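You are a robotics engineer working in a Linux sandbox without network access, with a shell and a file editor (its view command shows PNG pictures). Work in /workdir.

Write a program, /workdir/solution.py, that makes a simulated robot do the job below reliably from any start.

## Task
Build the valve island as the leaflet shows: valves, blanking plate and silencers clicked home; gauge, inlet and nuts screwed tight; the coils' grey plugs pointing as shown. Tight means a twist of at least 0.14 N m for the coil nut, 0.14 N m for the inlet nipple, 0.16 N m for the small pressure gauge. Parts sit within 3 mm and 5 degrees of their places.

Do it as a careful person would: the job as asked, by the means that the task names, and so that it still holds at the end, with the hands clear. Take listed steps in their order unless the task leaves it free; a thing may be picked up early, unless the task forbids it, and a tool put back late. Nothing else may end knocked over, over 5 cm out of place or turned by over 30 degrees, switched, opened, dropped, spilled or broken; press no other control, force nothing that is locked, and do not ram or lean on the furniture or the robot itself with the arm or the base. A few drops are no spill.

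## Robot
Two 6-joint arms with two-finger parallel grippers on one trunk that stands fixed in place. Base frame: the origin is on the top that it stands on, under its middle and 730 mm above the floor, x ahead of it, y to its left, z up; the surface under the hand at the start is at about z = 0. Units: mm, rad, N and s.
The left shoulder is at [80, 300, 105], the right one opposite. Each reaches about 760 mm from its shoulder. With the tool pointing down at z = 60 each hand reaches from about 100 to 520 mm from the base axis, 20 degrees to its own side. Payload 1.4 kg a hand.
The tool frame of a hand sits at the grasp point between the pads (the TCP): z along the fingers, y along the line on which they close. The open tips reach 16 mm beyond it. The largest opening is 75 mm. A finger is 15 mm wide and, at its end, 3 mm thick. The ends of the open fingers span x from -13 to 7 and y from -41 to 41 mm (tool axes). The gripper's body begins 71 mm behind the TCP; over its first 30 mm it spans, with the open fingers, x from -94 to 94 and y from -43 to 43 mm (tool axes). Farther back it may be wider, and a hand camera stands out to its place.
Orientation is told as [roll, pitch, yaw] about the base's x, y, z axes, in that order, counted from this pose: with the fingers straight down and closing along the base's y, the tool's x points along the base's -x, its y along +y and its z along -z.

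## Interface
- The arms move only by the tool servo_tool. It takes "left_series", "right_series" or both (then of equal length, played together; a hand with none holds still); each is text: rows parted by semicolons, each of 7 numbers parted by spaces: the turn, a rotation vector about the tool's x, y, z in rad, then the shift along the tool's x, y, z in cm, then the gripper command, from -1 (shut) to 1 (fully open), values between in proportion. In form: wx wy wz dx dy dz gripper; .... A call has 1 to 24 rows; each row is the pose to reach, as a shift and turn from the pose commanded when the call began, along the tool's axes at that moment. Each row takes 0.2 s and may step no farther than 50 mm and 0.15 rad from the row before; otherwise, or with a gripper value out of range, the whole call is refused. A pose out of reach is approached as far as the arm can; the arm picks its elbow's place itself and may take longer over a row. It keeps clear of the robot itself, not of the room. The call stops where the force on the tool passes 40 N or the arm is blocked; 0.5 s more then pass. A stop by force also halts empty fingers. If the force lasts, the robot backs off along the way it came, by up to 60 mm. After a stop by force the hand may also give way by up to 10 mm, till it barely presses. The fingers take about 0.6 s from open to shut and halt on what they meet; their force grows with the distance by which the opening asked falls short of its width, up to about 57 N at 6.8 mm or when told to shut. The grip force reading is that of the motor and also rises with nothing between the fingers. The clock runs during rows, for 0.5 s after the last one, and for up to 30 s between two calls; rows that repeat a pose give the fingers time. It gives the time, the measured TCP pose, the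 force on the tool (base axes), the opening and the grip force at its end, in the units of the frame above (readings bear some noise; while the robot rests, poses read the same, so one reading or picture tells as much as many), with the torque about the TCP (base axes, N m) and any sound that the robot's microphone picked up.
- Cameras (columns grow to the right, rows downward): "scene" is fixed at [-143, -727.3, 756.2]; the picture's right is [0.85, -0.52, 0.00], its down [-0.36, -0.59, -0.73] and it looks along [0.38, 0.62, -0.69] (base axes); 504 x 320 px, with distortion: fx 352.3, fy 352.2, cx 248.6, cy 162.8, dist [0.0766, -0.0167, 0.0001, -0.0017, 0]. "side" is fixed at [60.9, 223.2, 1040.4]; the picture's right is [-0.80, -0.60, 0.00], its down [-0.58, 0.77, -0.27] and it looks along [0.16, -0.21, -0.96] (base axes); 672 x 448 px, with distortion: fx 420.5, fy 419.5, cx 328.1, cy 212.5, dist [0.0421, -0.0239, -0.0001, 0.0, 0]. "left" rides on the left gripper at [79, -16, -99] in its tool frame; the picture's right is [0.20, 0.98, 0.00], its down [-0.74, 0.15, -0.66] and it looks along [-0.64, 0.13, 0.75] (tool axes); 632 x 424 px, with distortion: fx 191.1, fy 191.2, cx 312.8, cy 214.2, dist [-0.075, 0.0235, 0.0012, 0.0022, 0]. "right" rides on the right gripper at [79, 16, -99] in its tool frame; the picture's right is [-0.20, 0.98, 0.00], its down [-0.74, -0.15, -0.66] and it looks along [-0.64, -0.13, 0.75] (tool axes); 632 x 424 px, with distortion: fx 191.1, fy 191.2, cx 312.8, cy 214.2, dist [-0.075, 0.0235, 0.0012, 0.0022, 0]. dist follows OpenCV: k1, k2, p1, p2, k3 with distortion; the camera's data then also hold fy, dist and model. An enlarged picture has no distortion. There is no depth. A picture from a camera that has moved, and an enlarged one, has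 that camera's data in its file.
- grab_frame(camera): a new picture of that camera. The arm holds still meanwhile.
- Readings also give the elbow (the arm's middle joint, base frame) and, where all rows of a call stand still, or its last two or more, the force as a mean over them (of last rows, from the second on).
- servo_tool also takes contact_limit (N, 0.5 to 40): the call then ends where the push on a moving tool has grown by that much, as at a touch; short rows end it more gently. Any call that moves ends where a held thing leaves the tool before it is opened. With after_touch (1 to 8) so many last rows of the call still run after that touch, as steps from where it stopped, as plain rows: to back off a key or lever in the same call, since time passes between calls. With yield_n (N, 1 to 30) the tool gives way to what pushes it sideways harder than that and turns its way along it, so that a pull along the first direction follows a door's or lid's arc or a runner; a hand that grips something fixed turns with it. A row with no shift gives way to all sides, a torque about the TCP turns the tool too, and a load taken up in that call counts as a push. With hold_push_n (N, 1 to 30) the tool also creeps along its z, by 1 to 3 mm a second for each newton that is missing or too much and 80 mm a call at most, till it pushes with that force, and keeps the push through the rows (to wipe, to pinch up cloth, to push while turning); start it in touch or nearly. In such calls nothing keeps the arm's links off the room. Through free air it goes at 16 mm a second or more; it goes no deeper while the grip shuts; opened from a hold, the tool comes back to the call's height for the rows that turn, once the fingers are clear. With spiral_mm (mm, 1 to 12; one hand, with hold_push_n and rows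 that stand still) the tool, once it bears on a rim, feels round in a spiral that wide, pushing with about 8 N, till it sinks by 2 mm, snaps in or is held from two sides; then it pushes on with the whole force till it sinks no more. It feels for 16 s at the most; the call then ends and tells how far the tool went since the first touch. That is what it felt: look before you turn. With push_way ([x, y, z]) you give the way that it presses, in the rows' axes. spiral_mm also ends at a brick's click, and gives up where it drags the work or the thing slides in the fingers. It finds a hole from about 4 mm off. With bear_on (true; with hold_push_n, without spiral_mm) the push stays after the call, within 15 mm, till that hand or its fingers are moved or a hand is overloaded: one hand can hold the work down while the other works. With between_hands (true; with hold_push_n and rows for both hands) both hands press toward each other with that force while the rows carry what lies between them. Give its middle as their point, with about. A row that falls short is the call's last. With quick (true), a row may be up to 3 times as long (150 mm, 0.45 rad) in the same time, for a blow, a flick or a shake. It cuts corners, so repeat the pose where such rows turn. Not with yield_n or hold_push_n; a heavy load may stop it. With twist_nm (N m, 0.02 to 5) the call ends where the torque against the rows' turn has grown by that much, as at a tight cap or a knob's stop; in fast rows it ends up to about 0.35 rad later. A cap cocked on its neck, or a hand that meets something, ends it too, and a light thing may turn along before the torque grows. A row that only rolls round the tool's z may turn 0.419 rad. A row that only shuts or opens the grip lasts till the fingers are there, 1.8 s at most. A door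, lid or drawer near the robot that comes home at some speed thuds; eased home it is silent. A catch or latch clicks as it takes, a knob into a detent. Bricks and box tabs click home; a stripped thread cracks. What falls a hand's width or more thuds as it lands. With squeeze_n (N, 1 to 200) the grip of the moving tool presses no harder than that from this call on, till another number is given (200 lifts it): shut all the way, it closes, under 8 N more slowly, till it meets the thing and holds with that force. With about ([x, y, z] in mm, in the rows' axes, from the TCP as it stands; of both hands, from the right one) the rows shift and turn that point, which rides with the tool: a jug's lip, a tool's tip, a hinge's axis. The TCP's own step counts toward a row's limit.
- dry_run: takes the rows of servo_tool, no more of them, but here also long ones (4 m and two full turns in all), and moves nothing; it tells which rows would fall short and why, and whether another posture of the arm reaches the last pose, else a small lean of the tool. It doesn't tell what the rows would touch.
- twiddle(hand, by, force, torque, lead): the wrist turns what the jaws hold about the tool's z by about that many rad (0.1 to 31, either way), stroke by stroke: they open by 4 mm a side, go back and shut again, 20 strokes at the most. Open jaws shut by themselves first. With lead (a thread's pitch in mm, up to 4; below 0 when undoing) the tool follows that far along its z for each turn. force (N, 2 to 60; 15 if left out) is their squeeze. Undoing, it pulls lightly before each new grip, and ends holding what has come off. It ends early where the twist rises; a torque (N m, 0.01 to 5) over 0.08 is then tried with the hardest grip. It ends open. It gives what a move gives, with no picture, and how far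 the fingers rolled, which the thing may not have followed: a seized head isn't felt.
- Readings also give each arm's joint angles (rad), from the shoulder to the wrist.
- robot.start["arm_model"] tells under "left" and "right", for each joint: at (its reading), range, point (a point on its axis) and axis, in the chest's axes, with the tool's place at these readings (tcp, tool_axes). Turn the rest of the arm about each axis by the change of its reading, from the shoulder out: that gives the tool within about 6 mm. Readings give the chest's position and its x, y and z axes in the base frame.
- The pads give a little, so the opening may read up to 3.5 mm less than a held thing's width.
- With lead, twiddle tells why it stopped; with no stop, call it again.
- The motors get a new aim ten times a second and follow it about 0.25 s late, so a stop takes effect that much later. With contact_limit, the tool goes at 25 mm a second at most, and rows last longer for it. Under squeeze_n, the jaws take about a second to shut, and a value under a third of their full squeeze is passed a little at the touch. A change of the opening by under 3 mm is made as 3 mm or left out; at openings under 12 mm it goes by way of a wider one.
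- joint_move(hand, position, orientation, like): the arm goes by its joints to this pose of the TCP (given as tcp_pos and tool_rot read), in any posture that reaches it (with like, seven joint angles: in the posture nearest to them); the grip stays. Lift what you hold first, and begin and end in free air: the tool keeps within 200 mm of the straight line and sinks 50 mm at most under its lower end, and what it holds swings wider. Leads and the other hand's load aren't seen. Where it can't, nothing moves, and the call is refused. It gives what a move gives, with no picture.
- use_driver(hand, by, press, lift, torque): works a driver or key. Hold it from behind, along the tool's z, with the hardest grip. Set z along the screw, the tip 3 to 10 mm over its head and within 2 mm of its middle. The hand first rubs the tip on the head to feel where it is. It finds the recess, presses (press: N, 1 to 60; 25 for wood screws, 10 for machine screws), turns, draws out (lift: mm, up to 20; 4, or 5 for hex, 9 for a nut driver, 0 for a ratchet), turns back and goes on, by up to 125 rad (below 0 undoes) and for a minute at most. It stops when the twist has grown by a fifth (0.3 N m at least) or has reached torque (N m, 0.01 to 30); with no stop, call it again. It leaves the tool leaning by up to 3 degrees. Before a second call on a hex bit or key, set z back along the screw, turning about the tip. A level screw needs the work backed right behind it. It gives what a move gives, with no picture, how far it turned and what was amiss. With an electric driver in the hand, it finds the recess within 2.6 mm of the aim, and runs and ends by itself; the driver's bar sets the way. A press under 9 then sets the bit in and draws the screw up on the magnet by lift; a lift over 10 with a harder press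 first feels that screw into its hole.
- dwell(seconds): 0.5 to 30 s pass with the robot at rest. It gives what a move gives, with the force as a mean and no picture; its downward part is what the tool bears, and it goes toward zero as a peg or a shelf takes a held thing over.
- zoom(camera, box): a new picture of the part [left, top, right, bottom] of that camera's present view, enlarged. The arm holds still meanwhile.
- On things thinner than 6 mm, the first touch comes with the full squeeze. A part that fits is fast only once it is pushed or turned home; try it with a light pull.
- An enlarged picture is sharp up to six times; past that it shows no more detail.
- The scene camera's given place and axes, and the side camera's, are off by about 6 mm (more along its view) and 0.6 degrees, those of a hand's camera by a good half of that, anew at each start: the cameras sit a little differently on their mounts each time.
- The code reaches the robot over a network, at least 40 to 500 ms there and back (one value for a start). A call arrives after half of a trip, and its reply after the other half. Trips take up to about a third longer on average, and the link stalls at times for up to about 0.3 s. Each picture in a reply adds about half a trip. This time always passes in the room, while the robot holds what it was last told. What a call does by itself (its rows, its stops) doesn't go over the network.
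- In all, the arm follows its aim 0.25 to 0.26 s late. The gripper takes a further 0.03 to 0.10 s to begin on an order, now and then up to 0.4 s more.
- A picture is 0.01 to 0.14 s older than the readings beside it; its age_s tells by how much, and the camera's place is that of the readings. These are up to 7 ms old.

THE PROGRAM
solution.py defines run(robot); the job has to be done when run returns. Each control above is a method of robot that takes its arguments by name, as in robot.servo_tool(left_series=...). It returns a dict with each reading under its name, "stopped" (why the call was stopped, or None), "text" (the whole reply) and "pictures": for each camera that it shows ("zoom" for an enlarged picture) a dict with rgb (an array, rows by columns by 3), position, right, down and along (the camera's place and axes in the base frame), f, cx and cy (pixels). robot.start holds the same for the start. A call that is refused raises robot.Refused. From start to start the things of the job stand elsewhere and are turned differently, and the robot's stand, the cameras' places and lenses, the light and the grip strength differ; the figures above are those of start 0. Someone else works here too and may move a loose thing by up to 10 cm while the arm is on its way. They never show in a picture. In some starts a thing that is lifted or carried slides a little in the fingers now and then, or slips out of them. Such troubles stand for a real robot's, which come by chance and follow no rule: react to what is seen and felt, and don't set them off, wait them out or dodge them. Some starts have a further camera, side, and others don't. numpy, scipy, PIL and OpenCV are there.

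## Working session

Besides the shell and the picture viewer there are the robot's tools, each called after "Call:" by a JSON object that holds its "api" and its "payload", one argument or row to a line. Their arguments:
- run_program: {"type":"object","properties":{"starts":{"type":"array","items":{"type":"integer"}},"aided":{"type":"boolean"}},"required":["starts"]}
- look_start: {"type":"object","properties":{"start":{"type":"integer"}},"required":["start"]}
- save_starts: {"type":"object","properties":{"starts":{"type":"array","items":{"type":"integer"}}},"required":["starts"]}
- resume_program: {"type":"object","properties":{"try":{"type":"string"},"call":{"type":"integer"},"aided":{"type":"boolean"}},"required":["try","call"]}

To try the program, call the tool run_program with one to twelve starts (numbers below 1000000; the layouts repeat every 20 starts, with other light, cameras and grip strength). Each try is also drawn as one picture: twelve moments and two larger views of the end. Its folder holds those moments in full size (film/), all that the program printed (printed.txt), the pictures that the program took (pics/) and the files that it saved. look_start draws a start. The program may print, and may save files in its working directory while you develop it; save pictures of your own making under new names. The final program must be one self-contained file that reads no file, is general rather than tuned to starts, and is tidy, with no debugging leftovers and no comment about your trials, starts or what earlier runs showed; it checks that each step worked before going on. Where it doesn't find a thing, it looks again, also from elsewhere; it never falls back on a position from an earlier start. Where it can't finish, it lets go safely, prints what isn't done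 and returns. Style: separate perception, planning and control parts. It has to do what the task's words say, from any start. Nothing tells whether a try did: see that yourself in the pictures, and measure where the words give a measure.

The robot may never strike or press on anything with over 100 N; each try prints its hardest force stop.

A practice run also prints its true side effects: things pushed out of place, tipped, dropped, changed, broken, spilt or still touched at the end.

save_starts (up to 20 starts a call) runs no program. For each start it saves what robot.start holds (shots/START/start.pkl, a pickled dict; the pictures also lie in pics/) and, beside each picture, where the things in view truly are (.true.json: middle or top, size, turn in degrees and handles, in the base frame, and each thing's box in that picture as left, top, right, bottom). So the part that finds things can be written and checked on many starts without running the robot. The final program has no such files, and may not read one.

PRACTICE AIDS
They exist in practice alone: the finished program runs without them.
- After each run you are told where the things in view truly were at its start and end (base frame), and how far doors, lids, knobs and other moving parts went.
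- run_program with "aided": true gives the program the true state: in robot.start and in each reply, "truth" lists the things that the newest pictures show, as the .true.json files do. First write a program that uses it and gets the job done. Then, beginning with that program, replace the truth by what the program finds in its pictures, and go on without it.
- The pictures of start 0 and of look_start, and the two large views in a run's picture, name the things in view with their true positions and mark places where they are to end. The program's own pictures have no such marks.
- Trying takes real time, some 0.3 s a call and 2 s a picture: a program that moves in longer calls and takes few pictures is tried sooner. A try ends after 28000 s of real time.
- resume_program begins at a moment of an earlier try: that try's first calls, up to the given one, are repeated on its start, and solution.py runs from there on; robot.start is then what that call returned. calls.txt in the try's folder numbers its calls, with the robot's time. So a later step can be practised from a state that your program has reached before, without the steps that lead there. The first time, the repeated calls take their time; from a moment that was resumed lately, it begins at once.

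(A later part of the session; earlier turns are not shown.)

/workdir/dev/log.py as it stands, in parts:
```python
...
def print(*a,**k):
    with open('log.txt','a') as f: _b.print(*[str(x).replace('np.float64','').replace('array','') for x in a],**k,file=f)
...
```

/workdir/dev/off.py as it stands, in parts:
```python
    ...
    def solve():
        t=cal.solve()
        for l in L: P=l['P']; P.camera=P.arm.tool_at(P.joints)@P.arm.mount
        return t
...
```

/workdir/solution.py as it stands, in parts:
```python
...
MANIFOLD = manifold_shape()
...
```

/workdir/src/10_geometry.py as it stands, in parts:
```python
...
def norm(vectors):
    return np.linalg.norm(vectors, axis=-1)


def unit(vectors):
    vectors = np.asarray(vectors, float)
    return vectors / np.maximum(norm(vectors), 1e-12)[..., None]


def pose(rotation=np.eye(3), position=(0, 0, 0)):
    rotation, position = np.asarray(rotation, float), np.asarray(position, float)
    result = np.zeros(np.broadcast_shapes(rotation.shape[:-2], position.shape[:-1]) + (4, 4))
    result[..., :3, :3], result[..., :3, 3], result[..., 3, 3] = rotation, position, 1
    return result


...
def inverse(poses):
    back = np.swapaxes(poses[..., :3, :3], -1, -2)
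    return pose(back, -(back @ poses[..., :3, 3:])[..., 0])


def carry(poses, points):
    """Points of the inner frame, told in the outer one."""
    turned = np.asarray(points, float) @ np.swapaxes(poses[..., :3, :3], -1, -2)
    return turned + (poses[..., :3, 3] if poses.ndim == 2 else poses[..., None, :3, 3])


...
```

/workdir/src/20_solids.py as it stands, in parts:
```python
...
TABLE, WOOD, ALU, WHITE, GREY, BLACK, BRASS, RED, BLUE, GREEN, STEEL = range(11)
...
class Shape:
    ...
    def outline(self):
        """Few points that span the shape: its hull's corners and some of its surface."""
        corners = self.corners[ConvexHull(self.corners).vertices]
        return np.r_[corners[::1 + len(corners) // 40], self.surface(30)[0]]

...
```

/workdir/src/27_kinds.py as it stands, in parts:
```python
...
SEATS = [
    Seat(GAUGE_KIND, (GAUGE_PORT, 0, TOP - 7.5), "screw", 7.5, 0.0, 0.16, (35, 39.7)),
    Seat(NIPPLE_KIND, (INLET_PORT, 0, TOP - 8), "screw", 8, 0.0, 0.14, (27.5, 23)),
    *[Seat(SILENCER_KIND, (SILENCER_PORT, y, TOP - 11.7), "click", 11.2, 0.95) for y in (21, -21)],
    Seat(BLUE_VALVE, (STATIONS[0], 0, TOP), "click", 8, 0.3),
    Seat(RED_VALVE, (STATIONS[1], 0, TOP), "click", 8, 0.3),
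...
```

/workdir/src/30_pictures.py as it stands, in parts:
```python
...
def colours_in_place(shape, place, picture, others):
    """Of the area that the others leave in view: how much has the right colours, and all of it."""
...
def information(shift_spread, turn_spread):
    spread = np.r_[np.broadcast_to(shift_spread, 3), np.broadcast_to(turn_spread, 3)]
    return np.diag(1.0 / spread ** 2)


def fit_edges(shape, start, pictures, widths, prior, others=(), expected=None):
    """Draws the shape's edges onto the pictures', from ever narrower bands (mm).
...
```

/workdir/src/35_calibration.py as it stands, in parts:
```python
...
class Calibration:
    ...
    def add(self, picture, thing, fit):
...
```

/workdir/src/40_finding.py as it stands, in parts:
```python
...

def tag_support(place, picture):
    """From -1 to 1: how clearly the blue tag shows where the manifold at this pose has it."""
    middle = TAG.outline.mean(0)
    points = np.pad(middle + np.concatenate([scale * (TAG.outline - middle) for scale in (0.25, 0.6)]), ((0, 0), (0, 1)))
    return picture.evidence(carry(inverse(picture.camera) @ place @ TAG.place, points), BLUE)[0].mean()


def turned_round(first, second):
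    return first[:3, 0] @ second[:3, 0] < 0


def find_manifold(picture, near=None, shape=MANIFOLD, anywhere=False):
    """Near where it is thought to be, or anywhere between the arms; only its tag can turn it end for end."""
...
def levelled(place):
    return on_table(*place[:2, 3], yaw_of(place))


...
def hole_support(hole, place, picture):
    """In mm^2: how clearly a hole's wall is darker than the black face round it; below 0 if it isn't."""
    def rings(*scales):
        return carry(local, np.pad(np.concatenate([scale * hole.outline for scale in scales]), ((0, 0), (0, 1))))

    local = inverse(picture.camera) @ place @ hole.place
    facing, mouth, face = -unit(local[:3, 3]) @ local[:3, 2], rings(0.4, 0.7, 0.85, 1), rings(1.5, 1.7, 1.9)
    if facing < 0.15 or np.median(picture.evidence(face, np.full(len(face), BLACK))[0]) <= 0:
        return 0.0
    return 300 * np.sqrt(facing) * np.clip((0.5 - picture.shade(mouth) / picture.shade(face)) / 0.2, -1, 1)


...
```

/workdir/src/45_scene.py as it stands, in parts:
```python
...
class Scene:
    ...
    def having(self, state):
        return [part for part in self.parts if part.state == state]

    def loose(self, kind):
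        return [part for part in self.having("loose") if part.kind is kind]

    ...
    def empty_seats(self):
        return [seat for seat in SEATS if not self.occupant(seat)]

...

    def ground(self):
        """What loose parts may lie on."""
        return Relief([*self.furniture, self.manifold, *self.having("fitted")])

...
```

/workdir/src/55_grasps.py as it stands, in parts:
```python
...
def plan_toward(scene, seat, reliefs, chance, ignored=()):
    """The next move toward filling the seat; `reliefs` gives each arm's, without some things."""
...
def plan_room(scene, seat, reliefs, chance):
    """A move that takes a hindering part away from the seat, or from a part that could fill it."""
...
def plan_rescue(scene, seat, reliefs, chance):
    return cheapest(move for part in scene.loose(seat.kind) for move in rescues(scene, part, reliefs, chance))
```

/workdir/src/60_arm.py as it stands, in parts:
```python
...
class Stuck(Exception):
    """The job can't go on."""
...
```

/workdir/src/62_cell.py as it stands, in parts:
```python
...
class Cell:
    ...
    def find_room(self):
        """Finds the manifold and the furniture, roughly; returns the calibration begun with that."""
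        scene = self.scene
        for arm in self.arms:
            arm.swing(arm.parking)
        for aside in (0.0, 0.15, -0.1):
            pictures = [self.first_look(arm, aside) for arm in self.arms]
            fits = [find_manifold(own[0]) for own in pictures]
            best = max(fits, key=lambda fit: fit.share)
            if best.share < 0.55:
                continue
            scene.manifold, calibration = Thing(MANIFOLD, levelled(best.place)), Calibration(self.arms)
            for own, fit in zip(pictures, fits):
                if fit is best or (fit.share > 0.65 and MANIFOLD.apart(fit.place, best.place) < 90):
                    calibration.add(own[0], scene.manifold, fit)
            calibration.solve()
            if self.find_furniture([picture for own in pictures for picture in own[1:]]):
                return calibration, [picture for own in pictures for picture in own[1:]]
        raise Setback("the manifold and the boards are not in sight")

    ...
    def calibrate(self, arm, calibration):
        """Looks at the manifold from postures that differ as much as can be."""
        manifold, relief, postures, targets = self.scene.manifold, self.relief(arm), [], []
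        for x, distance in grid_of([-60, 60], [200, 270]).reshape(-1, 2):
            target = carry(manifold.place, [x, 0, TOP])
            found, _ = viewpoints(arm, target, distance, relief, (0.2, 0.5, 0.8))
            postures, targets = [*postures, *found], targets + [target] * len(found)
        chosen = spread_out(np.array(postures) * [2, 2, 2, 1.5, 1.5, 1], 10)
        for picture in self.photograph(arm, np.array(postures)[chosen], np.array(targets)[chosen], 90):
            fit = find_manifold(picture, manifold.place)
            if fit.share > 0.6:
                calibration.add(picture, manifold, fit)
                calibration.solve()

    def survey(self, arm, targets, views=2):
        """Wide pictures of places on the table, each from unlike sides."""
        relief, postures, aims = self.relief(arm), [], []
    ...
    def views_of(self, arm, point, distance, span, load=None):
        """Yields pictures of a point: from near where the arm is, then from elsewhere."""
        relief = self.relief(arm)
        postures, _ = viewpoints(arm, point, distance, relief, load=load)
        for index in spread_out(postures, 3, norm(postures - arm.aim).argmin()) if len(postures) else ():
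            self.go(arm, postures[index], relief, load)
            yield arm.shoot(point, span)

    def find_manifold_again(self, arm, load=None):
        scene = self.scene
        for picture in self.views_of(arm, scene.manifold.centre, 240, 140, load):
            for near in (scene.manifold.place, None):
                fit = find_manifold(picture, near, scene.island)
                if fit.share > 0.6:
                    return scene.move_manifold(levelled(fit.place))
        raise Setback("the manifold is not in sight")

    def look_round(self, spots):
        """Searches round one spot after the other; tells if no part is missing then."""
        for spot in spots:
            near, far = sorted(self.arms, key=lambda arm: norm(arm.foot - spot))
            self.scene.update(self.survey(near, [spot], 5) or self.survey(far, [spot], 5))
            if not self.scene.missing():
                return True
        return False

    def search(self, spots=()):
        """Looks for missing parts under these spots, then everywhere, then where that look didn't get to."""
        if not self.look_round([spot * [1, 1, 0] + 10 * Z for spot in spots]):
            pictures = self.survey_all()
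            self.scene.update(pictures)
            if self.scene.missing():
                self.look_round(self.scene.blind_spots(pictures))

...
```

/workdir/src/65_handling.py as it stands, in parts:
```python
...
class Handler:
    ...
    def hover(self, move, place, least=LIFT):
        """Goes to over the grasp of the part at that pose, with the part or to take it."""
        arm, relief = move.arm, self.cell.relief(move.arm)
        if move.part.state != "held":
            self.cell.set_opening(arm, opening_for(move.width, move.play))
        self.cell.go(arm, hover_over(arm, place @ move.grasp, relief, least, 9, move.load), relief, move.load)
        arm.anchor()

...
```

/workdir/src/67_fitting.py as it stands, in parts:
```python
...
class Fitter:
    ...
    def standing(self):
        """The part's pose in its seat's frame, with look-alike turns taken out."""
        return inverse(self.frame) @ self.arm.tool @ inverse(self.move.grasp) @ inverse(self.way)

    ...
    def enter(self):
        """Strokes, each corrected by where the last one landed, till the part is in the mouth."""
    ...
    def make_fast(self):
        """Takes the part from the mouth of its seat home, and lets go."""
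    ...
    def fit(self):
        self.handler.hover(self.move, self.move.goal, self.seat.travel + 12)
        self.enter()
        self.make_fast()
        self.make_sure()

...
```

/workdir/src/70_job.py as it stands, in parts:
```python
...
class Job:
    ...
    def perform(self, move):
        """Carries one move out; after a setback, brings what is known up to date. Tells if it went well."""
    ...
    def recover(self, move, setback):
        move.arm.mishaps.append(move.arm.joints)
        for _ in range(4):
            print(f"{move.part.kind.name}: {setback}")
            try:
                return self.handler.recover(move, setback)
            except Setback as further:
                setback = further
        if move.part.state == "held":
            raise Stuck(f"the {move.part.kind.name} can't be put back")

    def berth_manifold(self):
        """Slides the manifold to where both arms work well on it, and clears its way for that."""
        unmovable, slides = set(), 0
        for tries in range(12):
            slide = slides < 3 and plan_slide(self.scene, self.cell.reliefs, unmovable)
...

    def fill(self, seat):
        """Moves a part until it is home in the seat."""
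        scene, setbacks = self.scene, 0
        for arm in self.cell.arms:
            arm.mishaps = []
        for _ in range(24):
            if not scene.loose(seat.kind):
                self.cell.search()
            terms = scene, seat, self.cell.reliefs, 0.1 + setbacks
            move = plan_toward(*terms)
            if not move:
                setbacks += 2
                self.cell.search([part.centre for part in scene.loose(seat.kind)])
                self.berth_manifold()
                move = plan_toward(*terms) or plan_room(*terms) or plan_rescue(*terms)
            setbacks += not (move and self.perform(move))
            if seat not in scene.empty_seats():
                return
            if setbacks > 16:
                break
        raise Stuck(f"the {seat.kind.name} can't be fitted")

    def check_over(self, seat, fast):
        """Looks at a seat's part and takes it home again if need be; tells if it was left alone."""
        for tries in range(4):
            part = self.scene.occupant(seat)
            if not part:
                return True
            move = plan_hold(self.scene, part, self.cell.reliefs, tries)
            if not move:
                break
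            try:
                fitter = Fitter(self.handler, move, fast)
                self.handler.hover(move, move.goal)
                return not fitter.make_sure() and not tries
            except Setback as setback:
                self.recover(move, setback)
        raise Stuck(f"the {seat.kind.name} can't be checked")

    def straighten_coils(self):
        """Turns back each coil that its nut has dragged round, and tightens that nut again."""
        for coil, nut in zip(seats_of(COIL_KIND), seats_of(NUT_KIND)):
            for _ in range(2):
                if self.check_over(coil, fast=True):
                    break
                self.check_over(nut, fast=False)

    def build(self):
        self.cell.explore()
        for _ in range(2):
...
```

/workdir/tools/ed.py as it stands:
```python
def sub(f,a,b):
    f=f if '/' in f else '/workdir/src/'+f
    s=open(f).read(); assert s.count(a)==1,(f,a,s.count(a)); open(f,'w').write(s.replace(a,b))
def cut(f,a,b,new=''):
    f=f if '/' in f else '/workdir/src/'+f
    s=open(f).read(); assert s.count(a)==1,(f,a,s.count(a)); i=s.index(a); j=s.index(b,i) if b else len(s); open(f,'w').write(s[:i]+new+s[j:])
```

```bash
cd /workdir && cat src/55_grasps.py; cat dev/drop.py dev/log.py dev/x.py dev/t21.py
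```

```text
# ======================================================================================
# Planning: grasps, and the way of a part to its seat
# ======================================================================================

TIP = 16.0                 # the fingers end this far beyond the TCP
LIFT = 30.0                # straight way above each grasp
PLAYS = (5.0, 2.5)         # between a loose part and each finger that comes to take it
SEAT_PLAY = 3.5            # between a fitted part and each finger that lets go of it
PAD = grid_of(np.arange(-7, 4.1, 1), [0.0], np.arange(-2, TIP + 0.1, 1.5)).reshape(-1, 3)


@dataclass
class Grasps:
    tools: np.ndarray                 # the tool's poses in the part's frame
    widths: np.ndarray
    costs: np.ndarray

    def turned(self, turns):
        """These grasps, in each of the turns."""
        return Grasps((turns[:, None] @ self.tools).reshape(-1, 4, 4),
                      np.tile(self.widths, len(turns)), np.tile(self.costs, len(turns)))


@cache
def grasps_of(kind, offsets=(0,)):
    """All grasps whose pads lie well on the part while the rest of the hand keeps off it.

    The grip's point lies at several depths between the pads, and at these offsets across them."""
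    shape, found = kind.body, []
    turns = (turn(Y, circle_steps(48))[:, None] @ turn(Z, [0, np.pi])).reshape(-1, 4, 4)
    seatings = pose(position=grid_of(offsets, [0], np.array([3.5, 7, 11]) - TIP).reshape(-1, 3))
    for point, direction, width in kind.grips:
        tools = (shift(*point) @ aligning(Y, direction) @ turns[:, None] @ seatings).reshape(-1, 4, 4)
        touch = np.min([(shape.depth(carry(tools, PAD + side * (width / 2 - 0.5) * Y)) > 0).mean(1)
                        for side in (1, -1)], 0)
        ends, rest, _ = hand_points(int(width) + 3, 1)
        fingers = np.r_[ends[::2], rest[norm(rest) < 70], PAD[::3] + (width / 2 + 1) * Y,
                        PAD[::3] - (width / 2 + 1) * Y]
        fine = touch > 0.07
        fine[fine] = shape.depth(carry(tools[fine], fingers)).max(1) < 0
        cost = 0.25 / touch[fine] + norm(point - shape.centre) / 25
        found.append((tools[fine], np.full(len(cost), width), cost))
    return Grasps(*map(np.concatenate, zip(*found)))


def opening_for(width, play):
    return min(width + 2 * play, OPEN)


def way_out(tools):
    """The direction along the pads that is nearest to straight up."""
    return unit(Z - tools[..., :3, 1] * tools[..., 2:3, 1])


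def over_table(tools, widths):
    """Whether the open hand stays above z = 0."""
    fine = np.zeros(len(tools), bool)
    for width in np.unique(widths):
        corners, these = hand_points(int(width) + 10, 1)[2], widths == width
        heights = tools[these, 2, :3] @ corners.T + tools[these, 2, 3:]
        fine[these] = (heights > np.where(corners[:, 2] > -14, 1.2, 2.5)).all(1)
    return fine


def strain(arm, tools, widths, relief, rise=LIFT, play=5.0, leeway=1.2):
    """A cost for holding the open hand at each pose and rising from it; endless where it can't."""
    if len(tools) > 10000:
        return np.concatenate([strain(arm, *half, relief, rise, play, leeway)
                               for half in zip(np.array_split(tools, 2), np.array_split(widths, 2))])
    costs = np.full(len(tools), np.inf)
    near = np.flatnonzero(over_table(tools, widths) & (norm(tools[:, :3, 3] - arm.foot) < 700))
    joints = arm.joints_for(tools[near])
    margin = np.minimum(joint_margin(joints), joint_margin(arm.joints_for(moved(tools[near], rise * Z))))
    for width in np.unique(widths):
        these = np.flatnonzero((widths[near] == width) & (margin > 0.03))
        for chunk in np.array_split(these, 1 + len(these) // 500):
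            ends, rest = room_for(arm, joints[chunk], opening_for(width, play), relief)
            fine = (ends >= leeway) & (rest >= 2 * leeway)
            costs[near[chunk[fine]]] = (3 / ends[fine].clip(0.5) + 6 / rest[fine].clip(1)
                                        + 0.12 / margin[chunk[fine]])
    for mishap in arm.mishaps:
        costs[near] += 4 * np.exp(-np.nan_to_num(norm(joints - mishap) / 0.3) ** 2)
    return costs + 3 * np.abs(tools[:, 2, 1])


def grounded(shape, place):
    return moved(place, -carry(place, shape.corners)[:, 2].min() * Z)


@cache
def holds_of(kind):
    """The ways to hold a kind that stands at the origin, or is tipped and will settle there.

    For each: the grasp's index, the stance's index, the tip, the held pose and the settled one."""
    shape, grasps, rows = kind.body, grasps_of(kind), []
    for stance, up in enumerate(kind.stands):
        rest = grounded(shape, aligning(up, Z) @ inverse(shift(*shape.centre)))
        corners, left = carry(rest, shape.corners), np.ones(len(grasps.tools), bool)
        tips = [(0.0, X), *product((kind.slack / 2, kind.slack), (X, -X, Y, -Y))]
        for (tip, way), twin in product(tips, kind.turns):
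            edge = pose(position=way * (corners[corners[:, 2] < 1] @ way).max())
            held = grounded(shape, edge @ turn(np.cross(Z, way), tip) @ inverse(edge) @ rest @ twin)
            tools = held @ grasps.tools
            fine = left & (np.abs(tools[:, 2, 1]) < 0.06 + tip) & over_table(tools, grasps.widths)
            rows += [(index, stance, tip, held, rest @ twin) for index in np.flatnonzero(fine)]
            left &= ~fine
    return [np.array(column) for column in zip(*rows)]


def free_spots(scene, relief, arms, radius, shunned):
    """Level, roomy places on or between the boards: some near each arm, some that both can reach."""
    def around(diameter):
        return spots[:, None] + np.c_[ring(diameter, 16), np.zeros(16)]

    right, left = sorted(board.place[1, 3] for board in scene.boards)
    spots = grid_of(np.arange(150, 470, 10.0), np.arange(right - 110, left + 110, 10.0), [0.0]).reshape(-1, 3)
    spots[:, 2] = relief.height(spots)
    for point in shunned:
        spots = spots[norm(spots[:, :2] - point[:2]) > 110]
    if len(scene.clutter):
        spots = spots[cKDTree(scene.clutter[:, :2]).query(spots[:, :2], [4])[0][:, 0] > radius + 5]
    spots = spots[(relief.height(spots, 6) < np.minimum(spots[:, 2], BOARD_TOP) + 1)
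                  & (relief.height(around(44)).min(1) > spots[:, 2] - 1)]
    uneven = (np.abs(relief.height(around(2 * radius + 6), 3) - spots[:, 2:]) > 1).mean(1)
    crowd = np.mean([relief.height(around(diameter), 6) > 25 for diameter in (70, 130, 220)], (0, 2))
    outs, chosen = np.array([norm(spots - arm.foot) for arm in arms]), []
    for out in (*outs, outs.max(0)):
        count = len(chosen) + 4
        for spot in spots[np.argsort(4 * uneven + 4 * crowd + np.abs(out - 320) / 80)]:
            if len(chosen) < count and all(norm(spot - other) > 45 for other in chosen):
                chosen.append(spot)
    return np.reshape(chosen, (-1, 3))


def rests_freely(shape, places, relief):
    """Whether the shape stands on level ground at these poses, with room round it."""
    points = carry(places, shape.outline)
    floor = points[..., 2].min(1, keepdims=True)
    return ((relief.height(points, 4) < floor + 1.5) & (relief.height(points) > floor - 1.5)).all(1)


@dataclass
class Move:
    """One pick and put."""

    arm: object
    part: Thing
    grasp: np.ndarray
    width: float
    play: float                       # between each open finger and the part
    goal: np.ndarray                  # the part's pose as the fingers open
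    rest: np.ndarray                  # its pose afterwards
    seat: Seat                        # None where it is only set down
    cost: float
    origin: np.ndarray                # its pose before

    @property
    def holds(self):
        return self.arm.opening == 0 and self.arm.gap > max(self.width - 12, 4)

    @property
    def load(self):
        """The held part's outline in the tool's frame."""
        return carry(inverse(self.grasp), self.part.shape.outline) if self.part.state == "held" else None


class Planner:
    """Plans backward for one kind: what each grasp leads to, for each arm, and at what cost."""

    def __init__(self, scene, kind, reliefs, shunned=()):
        self.scene, self.kind, self.reliefs, self.shunned = scene, kind, reliefs, shunned
        self.grasps = grasps_of(kind)
        self.costs = {arm: np.full(len(self.grasps.tools), np.inf) for arm in reliefs}
        self.puts = {arm: {} for arm in reliefs}

    def offer(self, arm, indices, costs, goals, rests, seat=None):
        """Keeps for each grasp the cheapest way to put the part."""
        costs = costs + self.grasps.costs[indices]
        order = np.argsort(costs)
        for best in order[np.unique(indices[order], return_index=True)[1]]:
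            if costs[best] < self.costs[arm][indices[best]]:
                self.costs[arm][indices[best]] = costs[best]
                self.puts[arm][indices[best]] = goals[best], rests[best], seat

    def add_seat(self, seat, manifold):
        """Offers the seat to the grasps that suit it; a thread needs the round grip, on its axis."""
        tools, widths = self.kind.turns[:, None] @ self.grasps.tools, self.grasps.widths
        leans, screwed = np.pi - tilt_of(tools), seat.way == "screw"
        coaxial = (norm(tools[..., :2, 3]) < 0.1) & (widths == widths[0])
        ways, indices = np.nonzero((leans <= seat.lean + 0.01) & (coaxial | (not screwed)))
        goals = manifold @ seat.centred @ self.kind.turns[ways]
        tools = goals @ self.grasps.tools[indices]
        for arm, relief in self.reliefs.items():
            costs, *further = (strain(arm, tools @ roll, widths[indices], relief, seat.travel + 8, SEAT_PLAY)
                               for roll in turn(Z, np.arange(0, 0.1 + 2 * screwed, 0.25)))
            costs += 1.5 * leans[ways, indices] * (seat.lean < 0.5) + 0.5 * np.isinf(np.cumsum(further, 0)).sum(0)
            self.offer(arm, indices, costs, goals, goals, seat)

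    @cached_property
    def stagings(self):
        """Every hold at every free spot and heading: grasp, rest's number, tip, poses and strains."""
        indices, stances, tips, held, settled = holds_of(self.kind)
        relief = next(iter(self.reliefs.values()))
        spots = free_spots(self.scene, relief, self.reliefs, self.kind.shape.radius, self.shunned)
        ontos = on_table(spots[:, :1], spots[:, 1:2], circle_steps(12), spots[:, 2:])
        rests = ontos[:, :, None] @ settled[np.unique(stances, return_index=True)[1]]
        free = rests_freely(self.kind.body, rests.reshape(-1, 4, 4), relief).reshape(rests.shape[:3])
        spot, heading, hold = np.nonzero(free[..., np.unique(stances, return_inverse=True)[1]])
        onto = ontos[spot, heading]
        alike = (np.abs(settled[hold, 2, 2]) > 0.99) & (self.kind.shape.folds > 2)
        numbers = (spot * 12 + heading * ~alike) * len(self.kind.stands) + stances[hold]
        tools = onto @ (held @ self.grasps.tools[indices])[hold]
        strains = {arm: strain(arm, tools, self.grasps.widths[indices[hold]], relief)
                   + 0.7 * (np.pi - tilt_of(tools)) for arm, relief in self.reliefs.items()}
        fine = np.isfinite(np.min(list(strains.values()), 0))
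        onto, hold = onto[fine], hold[fine]
        return (indices[hold], numbers[fine], tips[hold], onto @ held[hold], onto @ settled[hold],
                {arm: costs[fine] for arm, costs in strains.items()})

    def add_staging(self, at_most=np.inf):
        """Offers to set the part down, at the cost of the best way on from there."""
        indices, numbers, tips, goals, rests, strains = self.stagings
        onward = np.full(numbers.max(initial=0) + 1, at_most)
        for arm, costs in strains.items():
            np.minimum.at(onward, numbers, np.where(tips, np.inf, costs + self.costs[arm][indices]))
        for arm, costs in strains.items():
            self.offer(arm, indices, 2 + costs + 8 * tips + onward[numbers], goals, rests)

    def moves(self, part, reliefs, chance):
        """For each arm and opening, the best move that begins with the part as it lies."""
        for (arm, relief), play in product(reliefs.items(), PLAYS):
            usable = np.isfinite(self.costs[arm]) & np.ones((len(self.kind.turns), 1), bool)
            ways, indices = np.nonzero(usable)
            grasps, widths = self.kind.turns[ways] @ self.grasps.tools[indices], self.grasps.widths[indices]
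            totals = (self.costs[arm][indices] + chance * RANDOM.random(len(ways)) + 15 / play - 3
                      + strain(arm, part.place @ grasps, widths, relief, play=play))
            if np.isfinite(totals).any():
                best = totals.argmin()
                *places, seat = self.puts[arm][indices[best]]
                yield Move(arm, part, grasps[best], widths[best], play,
                           *(places @ inverse(self.kind.turns[ways[best]])), seat, totals[best], part.place)


def cheapest(moves):
    return min(moves, key=lambda move: move.cost, default=None)


def can_take(part, reliefs):
    grasps = grasps_of(part.kind).turned(part.kind.turns)
    return any(np.isfinite(strain(arm, part.place @ grasps.tools, grasps.widths, relief, play=play)).any()
               for (arm, relief), play in product(reliefs.items(), PLAYS))


def plan_toward(scene, seat, reliefs, chance, ignored=()):
    """The next move toward filling the seat; `reliefs` gives each arm's, without some things."""
    loose = scene.loose(seat.kind)
    parts = {part: own for part in loose if can_take(part, own := reliefs([part, *ignored]))}
    if not parts:
        return None
    planner = Planner(scene, seat.kind, reliefs([*parts, *ignored] if len(parts) == 1 else ignored))
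    planner.add_seat(seat, scene.manifold.place)
    for stages in range(4):
        move = cheapest(move for part, own in parts.items() for move in planner.moves(part, own, chance))
        if stages == 3 or move and move.cost < 9 + 7 * stages:
            return move
        planner.add_staging()


def plan_hold(scene, part, reliefs, chance):
    """A move that takes hold of a fitted part and leaves it in its seat."""
    own = reliefs([part])
    planner = Planner(scene, part.kind, own)
    planner.add_seat(part.seat, scene.manifold.place)
    return cheapest(planner.moves(part, own, chance))


def plan_removal(scene, part, reliefs, chance, shunned):
    """A move that takes the part anywhere but near these points."""
    planner = Planner(scene, part.kind, reliefs(), shunned)
    planner.add_staging(0.0)
    return cheapest(planner.moves(part, reliefs([part]), chance))


def rescues(scene, part, reliefs, chance):
    """Moves that take a part by any grasp that just fits in, and lay it as it lies on a free spot."""
    shape, grasps = part.kind.body, grasps_of(part.kind, (-6, -3, 0, 3, 6)).turned(part.kind.turns)
    lying = grounded(shape, moved(part.place, -part.centre))
    for (arm, relief), play in product(reliefs([part]).items(), (4.0, 1.5)):
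        costs = (grasps.costs + chance * RANDOM.random(len(grasps.costs)) + 6 / play
                 + strain(arm, part.place @ grasps.tools, grasps.widths, relief, play=play, leeway=-0.1))
        spots = free_spots(scene, relief, [arm], shape.radius + 10, [part.centre])
        goals = (on_table(spots[:, :1], spots[:, 1:2], circle_steps(12), spots[:, 2:]) @ lying).reshape(-1, 4, 4)
        for index in np.argsort(costs)[:10]:
            grasp, width = grasps.tools[index], grasps.widths[index]
            totals = (costs[index] + norm(goals[:, :3, 3] - part.centre) / 100
                      + strain(arm, goals @ grasp, np.full(len(goals), width), relief))
            if np.isfinite(totals).any():
                goal = goals[totals.argmin()]
                yield Move(arm, part, grasp, width, play, goal, goal, None, totals.min(), part.place)


def plan_room(scene, seat, reliefs, chance):
    """A move that takes a hindering part away from the seat, or from a part that could fill it."""
    points = np.array([carry(scene.manifold.place, seat.at), *[part.centre for part in scene.loose(seat.kind)]])
    others, ignored = [part for part in scene.having("loose") if part.kind is not seat.kind], []
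    for part in sorted(others, key=lambda part: norm(points - part.centre).min())[:5]:
        removal = plan_removal(scene, part, reliefs, chance, [*points, part.centre])
        if removal:
            ignored.append(part)
            if plan_toward(scene, seat, reliefs, chance, ignored):
                return removal
    return None


def plan_rescue(scene, seat, reliefs, chance):
    return cheapest(move for part in scene.loose(seat.kind) for move in rescues(scene, part, reliefs, chance))
# fault injection: lets carried parts fall; extra looks at the island
DROP=np.random.default_rng(); DROPPED=Counter(); MOVE=[None]; AUD=[]
PDROP={'coil nut':.8,'coil':.4,'silencer':.4}
wrap(Job,'perform',lambda *a:0,lambda J,m:MOVE.__setitem__(0,m))
_travel=Cell.travel
def travel(self,arm,joints,relief,load=None):
    m=MOVE[0]
    if load is not None and joints is not None and m.seat and not DROPPED[id(m.seat)] and sys._getframe(3).f_code.co_name=='hover':
        DROPPED[id(m.seat)]+=1
        if DROP.random()<PDROP.get(m.part.kind.name,.3):
            path=Route(arm,joints,relief,load).plan()
            if path is not None:
                g=way_lengths(path); k=max(2,np.searchsorted(g,g[-1]*(1-DROP.random()**2*.8))-1)
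                arm.follow(path[:k],20.,hold=0)
                at=carry(inverse(self.scene.manifold.place),carry(arm.tool@inverse(m.grasp),m.part.shape.centre))
                arm.opening=min(arm.gap+9,75); arm.follow(path[k-1:k+8],20.,hold=1); arm.opening=0; arm.play([arm.aim]*2)
                raise Setback('TEST DROP at %s'%at.round())
    return _travel(self,arm,joints,relief,load)
Cell.travel=travel
def _srch(r,b,c,*a):
    m=MOVE[0]
    if not m: return
    inv=inverse(c.scene.manifold.place)
    print('   now',[(carry(inv,p.centre).round(),round(np.degrees(tilt_of(p.place)))) for p in c.scene.loose(m.part.kind)])
    try:
        T=c.arms[0].robot.grab_frame(camera='scene').get('truth',[])
        print('   true',[carry(inv,np.array(t['centre'],float)).round() for t in T if m.part.kind.name.split()[-1]==t['name'].split()[-1]])
    except Exception as e: print('   truth?',e)
wrap(Cell,'search',_srch)
wrap(Scene,'blind_spots',lambda r,b,*a:print('   blind',len(r)))
_fill=Job.fill; FAILED=set()
def fill(J,seat):
    if id(seat) in FAILED or seat.at[2]>TOP+1 and not any(p.seat.at[0]==seat.at[0] and seat.at[2]-35<p.seat.at[2]<seat.at[2] for p in J.scene.having('fitted')): return
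    try: _fill(J,seat)
    except Stuck as e: flush(); print('STUCK',e); FAILED.add(id(seat)); save_state(J.cell,'x%d'%NCALL[0]); return
    with suppress(Setback):
        for P in J.cell.views_of(MOVE[0].arm,J.scene.manifold.centre,240,150):
            AUD.append((P.n,J.scene.manifold.place.copy(),[SEATS.index(p.seat) for p in J.scene.having('fitted')]))
    pickle.dump(AUD,open('aud.pkl','wb'))
Job.fill=fill
def _so(r,b,c,arm,o):
    if NCALL[0]-b>1: TW.append('ROSE')
wrap(Cell,'set_opening',_so,lambda *a:NCALL[0])
import pickle, time, os, sys
sys.path.insert(0,'/workdir/tools')
import builtins as _b
T0=time.time(); NCALL=[0]; LOG=[]
def print(*a,**k):
    with open('log.txt','a') as f: _b.print(*[str(x).replace('np.float64','').replace('array','') for x in a],**k,file=f)
np.set_printoptions(precision=2,suppress=True,linewidth=190)
class Counted:
    def __init__(s,r): s._r=r; s.start=r.start; s.Refused=r.Refused
    def __getattr__(s,n):
        def f(**k):
            NCALL[0]+=1; return getattr(s._r,n)(**k)
        return f
_shoot=Arm.shoot
def shoot(self,*a,**k):
    P=_shoot(self,*a,**k); P.n=NCALL[0]
    d=dict(P.data); d['rgb']=cv2.imencode('.jpg',P.rgb[...,::-1],[1,95])[1]
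    LOG.append(dict(n=P.n,by=sys._getframe(1).f_code.co_name,hand=self.hand,pic=d,joints=P.joints,gap=self.gap,camera=P.camera,gains=self.gains,mount=self.mount)); return P
Arm.shoot=shoot
def dump(name='pics.pkl'): pickle.dump(LOG,open(name,'wb'))
def kname(t): return t.kind.name if t.kind else {id(MANIFOLD):'MANIFOLD',id(VALVE_BOARD):'VALVE_BOARD',id(FITTINGS_BOARD):'FITTINGS_BOARD',id(LEAFLET):'LEAFLET',id(TABLE_TOP):'TABLE_TOP'}[id(t.shape)]
def save_state(cell,name):
    sc=cell.scene; th=lambda t:t and (kname(t),t.place,t.state,SEATS.index(t.seat) if t.seat else None)
    pickle.dump(dict(n=NCALL[0],arms=[{k:v for k,v in vars(a).items() if k not in('robot',)} for a in cell.arms],boards=[th(b) for b in sc.boards],leaflet=th(sc.leaflet),table=th(sc.table),manifold=th(sc.manifold),parts=[th(p) for p in sc.parts],clutter=sc.clutter),open(name+'.st','wb'))
    open('states.txt','a').write('state %s call %d\n'%(name,NCALL[0]))
def load_state(robot,f):
    D=pickle.load(open(f,'rb')); C_=globals().get('_Cell',Cell); cell=C_.__new__(C_); cell.arms=[]; NCALL[0]=D['n']
    for d in D['arms']: a=Arm.__new__(Arm); vars(a).update(d); a.mishaps=[]; a.robot=robot; cell.arms.append(a)
    sc=cell.scene=Scene(cell.arms); K={k.name:k for k in NEEDED}
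    th=lambda t:t and (Thing(K[t[0]].shape,t[1],K[t[0]],t[2],None if t[3] is None else SEATS[t[3]]) if t[0] in K else Thing(globals()[t[0]],t[1]))
    sc.boards=[th(b) for b in D['boards']]; sc.leaflet,sc.table,sc.manifold=th(D['leaflet']),th(D['table']),th(D['manifold']); sc.parts=[th(p) for p in D['parts']]; sc.clutter=D['clutter']; sc.unexplored=[]
    return cell
def start_no(): return int(os.getcwd().split('start')[-1].split('_')[0])
def mid(p): return carry(p.place,(p.shape.corners.min(0)+p.shape.corners.max(0))/2)
def check_found(sc):
    from truth import truth
    used=set(); E=[]
    for t in truth(start_no()%20):
        if max(t['size'])>100: continue
        c=[p for p in sc.parts if p.kind.name.split()[-1] in t['name'].split()[-1] and norm(mid(p)-t['centre'])<14]
        if not c: print('   MISS',t['name'],t['centre'],t['tilt']); continue
        p=c[0]; used.add(id(p)); dt=np.degrees(tilt_of(p.place))-t['tilt']; E.append(mid(p)-t['centre'])
        if p.kind is NUT_KIND: dt=min(abs(dt),abs(180-np.degrees(tilt_of(p.place))-t['tilt']))
        if abs(dt)>8: print('   TILT',t['name'],t['centre'],t['tilt'],round(dt))
    for p in sc.parts:
        if id(p) not in used: print('   FALSE',p.kind.name,mid(p))
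    print('   found',len(sc.parts),'err',np.mean(E,0),np.abs(E-np.mean(E,0)).max(0))
def show(tag,P,things):
    im=np.ascontiguousarray(P.rgb[...,::-1])
    for n,(sh,place) in enumerate(things):
        C=inverse(P.camera)@place; Q=carry(C,sh.points[sh.visible_edges(inverse(C)[:3,3])]); Q=Q[Q[:,2]>10]
        for u,v in P.pixels(Q):
            if abs(u)<5000 and abs(v)<5000: cv2.circle(im,(int(round(u*16)),int(round(v*16))),12,((255,0,255),(0,255,255),(255,255,0))[min(n,2)],-1,cv2.LINE_AA,4)
    os.makedirs('s',exist_ok=True); cv2.imwrite('s/%04d_%s.jpg'%(P.n,tag),im)
def said(r):
    import re
    return ' | '.join(l for l in r['text'].split('\n') if not re.match(r'(time_s|left_|right_|chest)',l))[:300]

import re
TW=[]
def flush():
    if TW: print('   ',' '.join(TW)); TW.clear()
def heard(arm):
    t=' | '.join(l for l in arm.reply['text'].split('\n') if not re.match(r'(time_s|left_|right_|chest|stops so far|head pan|(left|right) joints allow)',l)); return t[:120]
def wrap(cls,name,after,before=None):
    f=cls[name] if isinstance(cls,dict) else getattr(cls,name)
    def g(*a,**k):
        b=before and before(*a); r=f(*a,**k); after(r,b,*a); return r
    if isinstance(cls,dict): cls[name]=g
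    else: setattr(cls,name,g)
G_=globals()
def _play(r,b,arm,rows):
    h=heard(arm)
    if h.strip() and not r['stopped']: TW.append('<%d %s>'%(NCALL[0],h))
wrap(Arm,'play',_play)
def _anch(r,b,arm):
    d=norm(arm.tool[:3,3]-b[0])
    if d>4: TW.append('DRIFT%.1f'%d)
    if arm.reply is b[1]: TW.append('ANCHOR REFUSED')
wrap(Arm,'anchor',_anch,lambda a:(a.tool[:3,3],a.reply))
def _refit(f,b,sc,part,pictures,*a):
    if len(pictures)==1: show('refit',pictures[0],[(part.shape,f.place)]); TW.append('refit %.2f %.2f d%.1f'%(f.share,f.colour,part.shape.apart(part.place,f.place)))
wrap(Scene,'refit',_refit)
def _seated(f,b,sc,part,P):
    show('seated',P,[(part.shape,f.place)]); s=between(sc.manifold.place@part.seat.centred,f.place); TW.append('seated %.2f %.2f z%.1f yaw%.1f'%(f.share,f.colour,s[2],np.degrees(s[5])))
wrap(Scene,'fit_seated',_seated)
def _fi(f,b,sc,P):
    show('sight',P,[*sc.having('held'),(sc.island,f.place)])
    if f.share<.6: TW.append('ISLAND %.2f'%f.share)
wrap(Scene,'fit_island',_fi)
def _held(f,b,part,tool,P,*a):
    d=norm(carry(f.place,part.shape.centre)-part.centre); a=np.degrees(norm(between(part.place,f.place)[3:]))
    if f.share<.55 or d>4 or a>4: TW.append('HELD %.2f d%.1f a%.0f'%(f.share,d,a)); show('held',P,[(part.shape,f.place)])
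wrap(G_,'fit_held',_held)
wrap(Fitter,'sight',lambda r,b,F:TW.append('(%.1f %.1f %.1f)'%tuple(r)))
wrap(Fitter,'push',lambda r,b,F,f:TW.append('p%d'%f))
wrap(Screwer,'twist',lambda r,b,F,t,a,*p:TW.append(('%.1f:'%a if a>.16 else '')+'%d'%(100*F.arm.moment[2])))
wrap(Fitter,'feel_round',lambda r,b,F:TW.append('FEEL'))
wrap(Screwer,'run_down',lambda r,b,F:TW.append('|'))
wrap(Arm,'set_opening',lambda r,b,a,o:o==0 and sys._getframe(2).f_code.co_name=='close_on' and TW.append('gap%.1f'%a.gap))
def _perf(J,m):
    flush(); print('[%d t%d]'%(NCALL[0],time.time()-T0),m.part.kind.name,m.arm.hand[0],'SEAT' if m.seat else 'stage %s'%m.rest[:3,3].round(),'c%.0f w%.0f'%(m.cost,m.width),np.degrees([np.pi-tilt_of(m.part.place@m.grasp),np.pi-tilt_of(m.goal@m.grasp)]).round(),m.part.centre.round()); return m.seat
def _perfd(r,b,J,m):
    flush(); dump()
    save_state(J.cell,'s%d'%SEATS.index(m.seat) if m.seat and r else 'm%d'%NCALL[0])
wrap(Job,'perform',_perfd,_perf)
wrap(Job,'check_over',lambda r,b,J,p,*a:(print('check',p.kind.name,' '.join(TW)[:250]),TW.clear()))
wrap(Arm,'take_up',lambda *a:0,lambda a:TW.append('<<%d %s>>'%(NCALL[0],heard(a))))
wrap(Handler,'recover',lambda *a:0,lambda *a:flush())
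wrap(Cell,'search',lambda r,b,c,*a:print('  searched [%d]'%NCALL[0],a and np.round(a[0]),'missing',[k.name for k in c.scene.missing()]))
def _sl(r,b,H,s):
    flush(); m=H.scene.manifold.place; print('slid',s.arm.hand[0],s.path[0][:2,3].round(),round(np.degrees(yaw_of(s.path[0]))),'->',s.path[-1][:2,3].round(),round(np.degrees(yaw_of(s.path[-1]))),'got',m[:2,3].round(),round(np.degrees(yaw_of(m))))
wrap(Handler,'slide_manifold',_sl)
wrap(Job,'berth_manifold',lambda r,b,J:save_state(J.cell,'b%d'%NCALL[0]))
wrap(Cell,'explore',lambda r,b,c:(check_found(c.scene),save_state(c,'a')))
_go=Cell.go
def go(self,arm,joints,relief,load=None):
    try: return _go(self,arm,joints,relief,load)
    except Setback as e:
        flush(); print('  GO FAILED',e,arm.hand,arm.aim,joints,'by',sys._getframe(1).f_code.co_name); save_state(self,'go%d'%NCALL[0]); pickle.dump((arm.hand,joints,load),open('go%d.pkl'%NCALL[0],'wb')); raise
Cell.go=go
_build=Job.build
def build(self):
    try: _build(self)
    except Exception as e:
        import traceback; flush()
        if not isinstance(e,(Setback,Stuck)): print(traceback.format_exc()[-900:])
        raise
Job.build=build
_run=run
def run(robot):
    try: _run(Counted(robot))
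    except Exception as e:
        import traceback; flush(); print(traceback.format_exc()[-900:])
    finally: flush(); dump(); print('END',NCALL[0],'t',round(time.time()-T0),'cpu',round(time.process_time()),'mb',__import__('resource').getrusage(0).ru_maxrss>>10)
from D import *
R=[]
for run in sys.argv[1:]:
    L={l['n']:l for l in pics(run)}; A=pickle.load(open(f'/workdir/runs/{run}/aud.pkl','rb'))
    groups={}
    for n,place,fitted in A: groups.setdefault(tuple(fitted),[]).append((n,place))
    for fitted,views in groups.items():
        isl=island_with(tuple(SEATS[i] for i in fitted)); ev={}
        empty=[i for i in range(14) if i not in fitted and (i<8 or {8:4,9:5,10:7,11:8,12:9,13:10}[i] in fitted)]
        shares=[]
        for n,place in views[:3]:
            P=L[n]['P']; f=find_manifold(P,place,isl); shares.append(f.share)
            if f.share<.5: continue
            things={i:(SEATS[i].kind.shape,f.place@SEATS[i].centred) for i in range(14)}
            for i in [*fitted,*empty]:
                others=[(MANIFOLD,f.place)]+[things[j] for j in fitted if j!=i]
                c=colours_in_place(*things[i],P,others)
                e=fit_edges(*things[i],[P],(1,.6),information(.7,.01),others)
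                ev[i]=ev.get(i,0)+np.r_[c,e.matched,e.length]
            L[n].pop('P')
        for i,v in ev.items(): R.append((run,len(fitted),i,i in fitted,*v,min(shares)))
pickle.dump(R,open('/tmp/aud_%s.pkl'%sys.argv[1],'wb'))
```

```bash
cd /workdir && cat > /tmp/e1.py <<'EOF'
from ed import *
sub('src/40_finding.py','''    middle = TAG.outline.mean(0)
    points = np.pad(middle + np.concatenate([scale * (TAG.outline - middle) for scale in (0.25, 0.6)]), ((0, 0), (0, 1)))
    return picture.evidence(carry(inverse(picture.camera) @ place @ TAG.place, points), BLUE)[0].mean()
''','''    points = rings_on(TAG, inverse(picture.camera) @ place, (0.25, 0.6))
    return picture.evidence(points, BLUE)[0].mean()
''')
sub('src/40_finding.py','''def tag_support(''','''def rings_on(mark, place, scales):
    """A mark's outline at several scales, with its thing at this pose."""
    middle = mark.outline.mean(0)
    points = middle + np.concatenate([scale * (mark.outline - middle) for scale in scales])
    return carry(place @ mark.place, np.pad(points, ((0, 0), (0, 1))))


def tag_support(''')
sub('src/40_finding.py','''    def rings(*scales):
        return carry(local, np.pad(np.concatenate([scale * hole.outline for scale in scales]), ((0, 0), (0, 1))))

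    local = inverse(picture.camera) @ place @ hole.place
    facing, mouth, face = -unit(local[:3, 3]) @ local[:3, 2], rings(0.4, 0.7, 0.85, 1), rings(1.5, 1.7, 1.9)
''','''    local = inverse(picture.camera) @ place
    mouth, face = rings_on(hole, local, (0.4, 0.7, 0.85, 1)), rings_on(hole, local, (1.5, 1.7, 1.9))
    facing = -unit(mouth.mean(0)) @ (local @ hole.place)[:3, 2]
''')

sub('src/62_cell.py','''            fits = [find_manifold(own[0]) for own in pictures]
            best = max(fits, key=lambda fit: fit.share)
            if best.share < 0.55:
                continue
''','''            fits = [find_manifold(own[0]) for own in pictures]
            best = fits[np.argmax([fit.share + 0.2 * tag_support(fit.place, own[0]) * (fit.share > 0.55)
                                   for own, fit in zip(pictures, fits)])]
            if best.share < 0.55:
                continue
''')
sub('src/62_cell.py','''            if fit.share > 0.6:
                calibration.add(picture, manifold, fit)
                calibration.solve()
''','''            if fit.share > 0.6:
                if turned_round(fit.place, manifold.place):
                    manifold.place, calibration.sightings = levelled(fit.place), []
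                calibration.add(picture, manifold, fit)
                calibration.solve()
''')
sub('src/62_cell.py','''            for near in (scene.manifold.place, None):
                fit = find_manifold(picture, near, scene.island)
''','''            for anywhere in (False, True):
                fit = find_manifold(picture, scene.manifold.place, scene.island, anywhere)
''')
sub('src/62_cell.py','''        for arm in self.arms:
            self.calibrate(arm, calibration)
''','''        for arm in 2 * self.arms:
            if sum(sighting.arm is arm for sighting in calibration.sightings) < 6:
                self.calibrate(arm, calibration)
''')
sub('src/62_cell.py','''    def look_round(self, spots):''','''    def check_island(self, arm):
        """Searches for each fitted part that is seen, from afar and then from near, to have left its seat."""
        scene = self.scene
        with suppress(Setback):
            for part in scene.vanished(self.views_of(arm, scene.manifold.centre, 240, 150)):
                if part in scene.vanished(self.views_of(arm, part.centre, 170, 90)):
                    print(f"{part.kind.name}: it has left its seat")
                    scene.parts.remove(part)
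                    self.search([part.centre])

    def look_round(self, spots):''')
sub('src/45_scene.py','''    def ground(self):''','''    def vanished(self, pictures):
        """The fitted parts of which these pictures show neither the colours nor the edges."""
        fitted = self.having("fitted")
        evidence = np.zeros((len(fitted), 4))
        for picture in pictures:
            fit = find_manifold(picture, self.manifold.place, self.island)
            things = [(part.shape, fit.place @ part.seat.centred) for part in fitted if fit.share > 0.55]
            for sums, thing in zip(evidence, things):
                others = [(MANIFOLD, fit.place), *[other for other in things if other is not thing]]
                edges = fit_edges(*thing, [picture], (1, 0.6), information(0.7, 0.01), others)
                sums += [*colours_in_place(*thing, picture, others), edges.matched, edges.length]
        return [part for part, (right, seen, matched, length) in zip(fitted, evidence)
                if seen > 150 and right / seen + 2 * matched / max(length, 1) < 1.25]

    def ground(self):''')
sub('src/67_fitting.py','''        self.handler.hover(self.move, self.move.goal, self.seat.travel + 12)
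        self.enter()
        self.make_fast()
''','''        """Goes to the seat and fits the part; one that slips over the seat may have dropped into it."""
        try:
            self.handler.hover(self.move, self.move.goal, self.seat.travel + 12)
            self.enter()
        except Setback as setback:
            if self.move.holds or norm(self.standing[:2, 3]) > 25:
                raise
            print(f"{self.part.kind.name}: {setback}")
        self.make_fast()
''')
sub('src/70_job.py','''            try:
                return self.handler.recover(move, setback)
            except Setback as further:
                setback = further
        if move.part.state == "held":
            raise Stuck(f"the {move.part.kind.name} can't be put back")
''','''            try:
                self.handler.recover(move, setback)
                break
            except Setback as further:
                setback = further
        if move.part in self.scene.having("held"):
            raise Stuck(f"the {move.part.kind.name} can't be put back")
        if move.seat:
            self.cell.check_island(move.arm)
''')
cut('src/70_job.py','    def fill(self, seat):','    def check_over(','''    def look_for(self, kind):
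        for searches in range(4):
            if self.scene.loose(kind):
                return
            if searches < 3:
                self.cell.search()
        raise Stuck(f"no {kind.name} is in sight")

    def fill(self, seat):
        """Moves a part until it is home in the seat, or an earlier seat is found empty."""
        scene, setbacks = self.scene, 0
        for arm in self.cell.arms:
            arm.mishaps = []
        for _ in range(24):
            self.look_for(seat.kind)
            terms = scene, seat, self.cell.reliefs, 0.1 + setbacks
            move = plan_toward(*terms)
            if not move:
                setbacks += 2
                self.cell.search([part.centre for part in scene.loose(seat.kind)])
                self.berth_manifold()
                move = plan_toward(*terms) or plan_room(*terms) or plan_rescue(*terms)
            setbacks += not (move and self.perform(move))
            if scene.empty_seats()[:1] != [seat]:
                return
            if setbacks > 16:
                break
        raise Stuck(f"the {seat.kind.name} can't be fitted")

''')
sub('src/70_job.py','''        for _ in range(2):
            for seat in self.scene.empty_seats():
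                self.fill(seat)
            self.straighten_coils()
            if not self.scene.empty_seats():
                return
''','''        for _ in range(2 * len(SEATS)):
            self.fill(self.scene.empty_seats()[0])
            if not self.scene.empty_seats():
                self.straighten_coils()
                self.cell.check_island(max(self.cell.arms, key=lambda arm: norm(arm.aim - arm.parking)))
            if not self.scene.empty_seats():
                return
''')
EOF
cat tools/ed.py; PYTHONPATH=tools python /tmp/e1.py && sed -n 1,80p src/70_job.py && grep -n "class Mark" -A16 src/20_solids.py
```

```text
def sub(f,a,b):
    f=f if '/' in f else '/workdir/src/'+f
    s=open(f).read(); assert s.count(a)==1,(f,a,s.count(a)); open(f,'w').write(s.replace(a,b))
def cut(f,a,b,new=''):
    f=f if '/' in f else '/workdir/src/'+f
    s=open(f).read(); assert s.count(a)==1,(f,a,s.count(a)); i=s.index(a); j=s.index(b,i) if b else len(s); open(f,'w').write(s[:i]+new+s[j:])
# ======================================================================================
# The job
# ======================================================================================

class Job:
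    def __init__(self, cell):
        self.cell, self.scene, self.handler = cell, cell.scene, Handler(cell)

    def perform(self, move):
        """Carries one move out; after a setback, brings what is known up to date. Tells if it went well."""
        try:
            self.handler.pick(move)
            if move.seat:
                Fitter(self.handler, move).fit()
            else:
                self.handler.set_down(move)
            return True
        except Setback as setback:
            self.recover(move, setback)
            return False
        finally:
            self.scene.move_manifold(levelled(self.scene.manifold.place))

    def recover(self, move, setback):
        move.arm.mishaps.append(move.arm.joints)
        for _ in range(4):
            print(f"{move.part.kind.name}: {setback}")
            try:
                self.handler.recover(move, setback)
                break
            except Setback as further:
                setback = further
        if move.part in self.scene.having("held"):
            raise Stuck(f"the {move.part.kind.name} can't be put back")
        if move.seat:
            self.cell.check_island(move.arm)

    def berth_manifold(self):
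        """Slides the manifold to where both arms work well on it, and clears its way for that."""
        unmovable, slides = set(), 0
        for tries in range(12):
            slide = slides < 3 and plan_slide(self.scene, self.cell.reliefs, unmovable)
            if not slide:
                return
            if slide.blockers:
                move = plan_removal(self.scene, slide.blockers[0], self.cell.reliefs, tries / 4, slide.swept)
                if move:
                    self.perform(move)
                else:
                    unmovable.add(slide.blockers[0])
            else:
                slides += 1
                with suppress(Setback):
                    self.handler.slide_manifold(slide)

    def look_for(self, kind):
        for searches in range(4):
            if self.scene.loose(kind):
                return
            if searches < 3:
                self.cell.search()
        raise Stuck(f"no {kind.name} is in sight")

    def fill(self, seat):
        """Moves a part until it is home in the seat, or an earlier seat is found empty."""
        scene, setbacks = self.scene, 0
        for arm in self.cell.arms:
            arm.mishaps = []
        for _ in range(24):
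            self.look_for(seat.kind)
            terms = scene, seat, self.cell.reliefs, 0.1 + setbacks
            move = plan_toward(*terms)
            if not move:
                setbacks += 2
                self.cell.search([part.centre for part in scene.loose(seat.kind)])
                self.berth_manifold()
                move = plan_toward(*terms) or plan_room(*terms) or plan_rescue(*terms)
            setbacks += not (move and self.perform(move))
            if scene.empty_seats()[:1] != [seat]:
                return
46:class Mark:
47-    """A flat convex patch on a face: a hole's mouth, a label."""
48-
49-    def __init__(self, outline, place, material):
50-        self.outline, self.place, self.material = np.asarray(outline, float), place, material
51-        corners, normal = carry(place, np.c_[outline, np.zeros(len(outline))]), place[:3, 2]
52-        self.edges = [(*ends, normal, normal) for ends in zip(corners, np.roll(corners, -1, 0))]
53-
54-    def covers(self, points):
55-        local = carry(inverse(self.place), points)
56-        planes = ConvexHull(self.outline).equations
57-        inside = (local[:, :2] @ planes[:, :2].T + planes[:, 2]).max(1) < 0
58-        return inside & (np.abs(local[:, 2]) < 0.3)
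59-
60-
61-def ring(diameter, sides=24):
62-    angles = circle_steps(sides)
```

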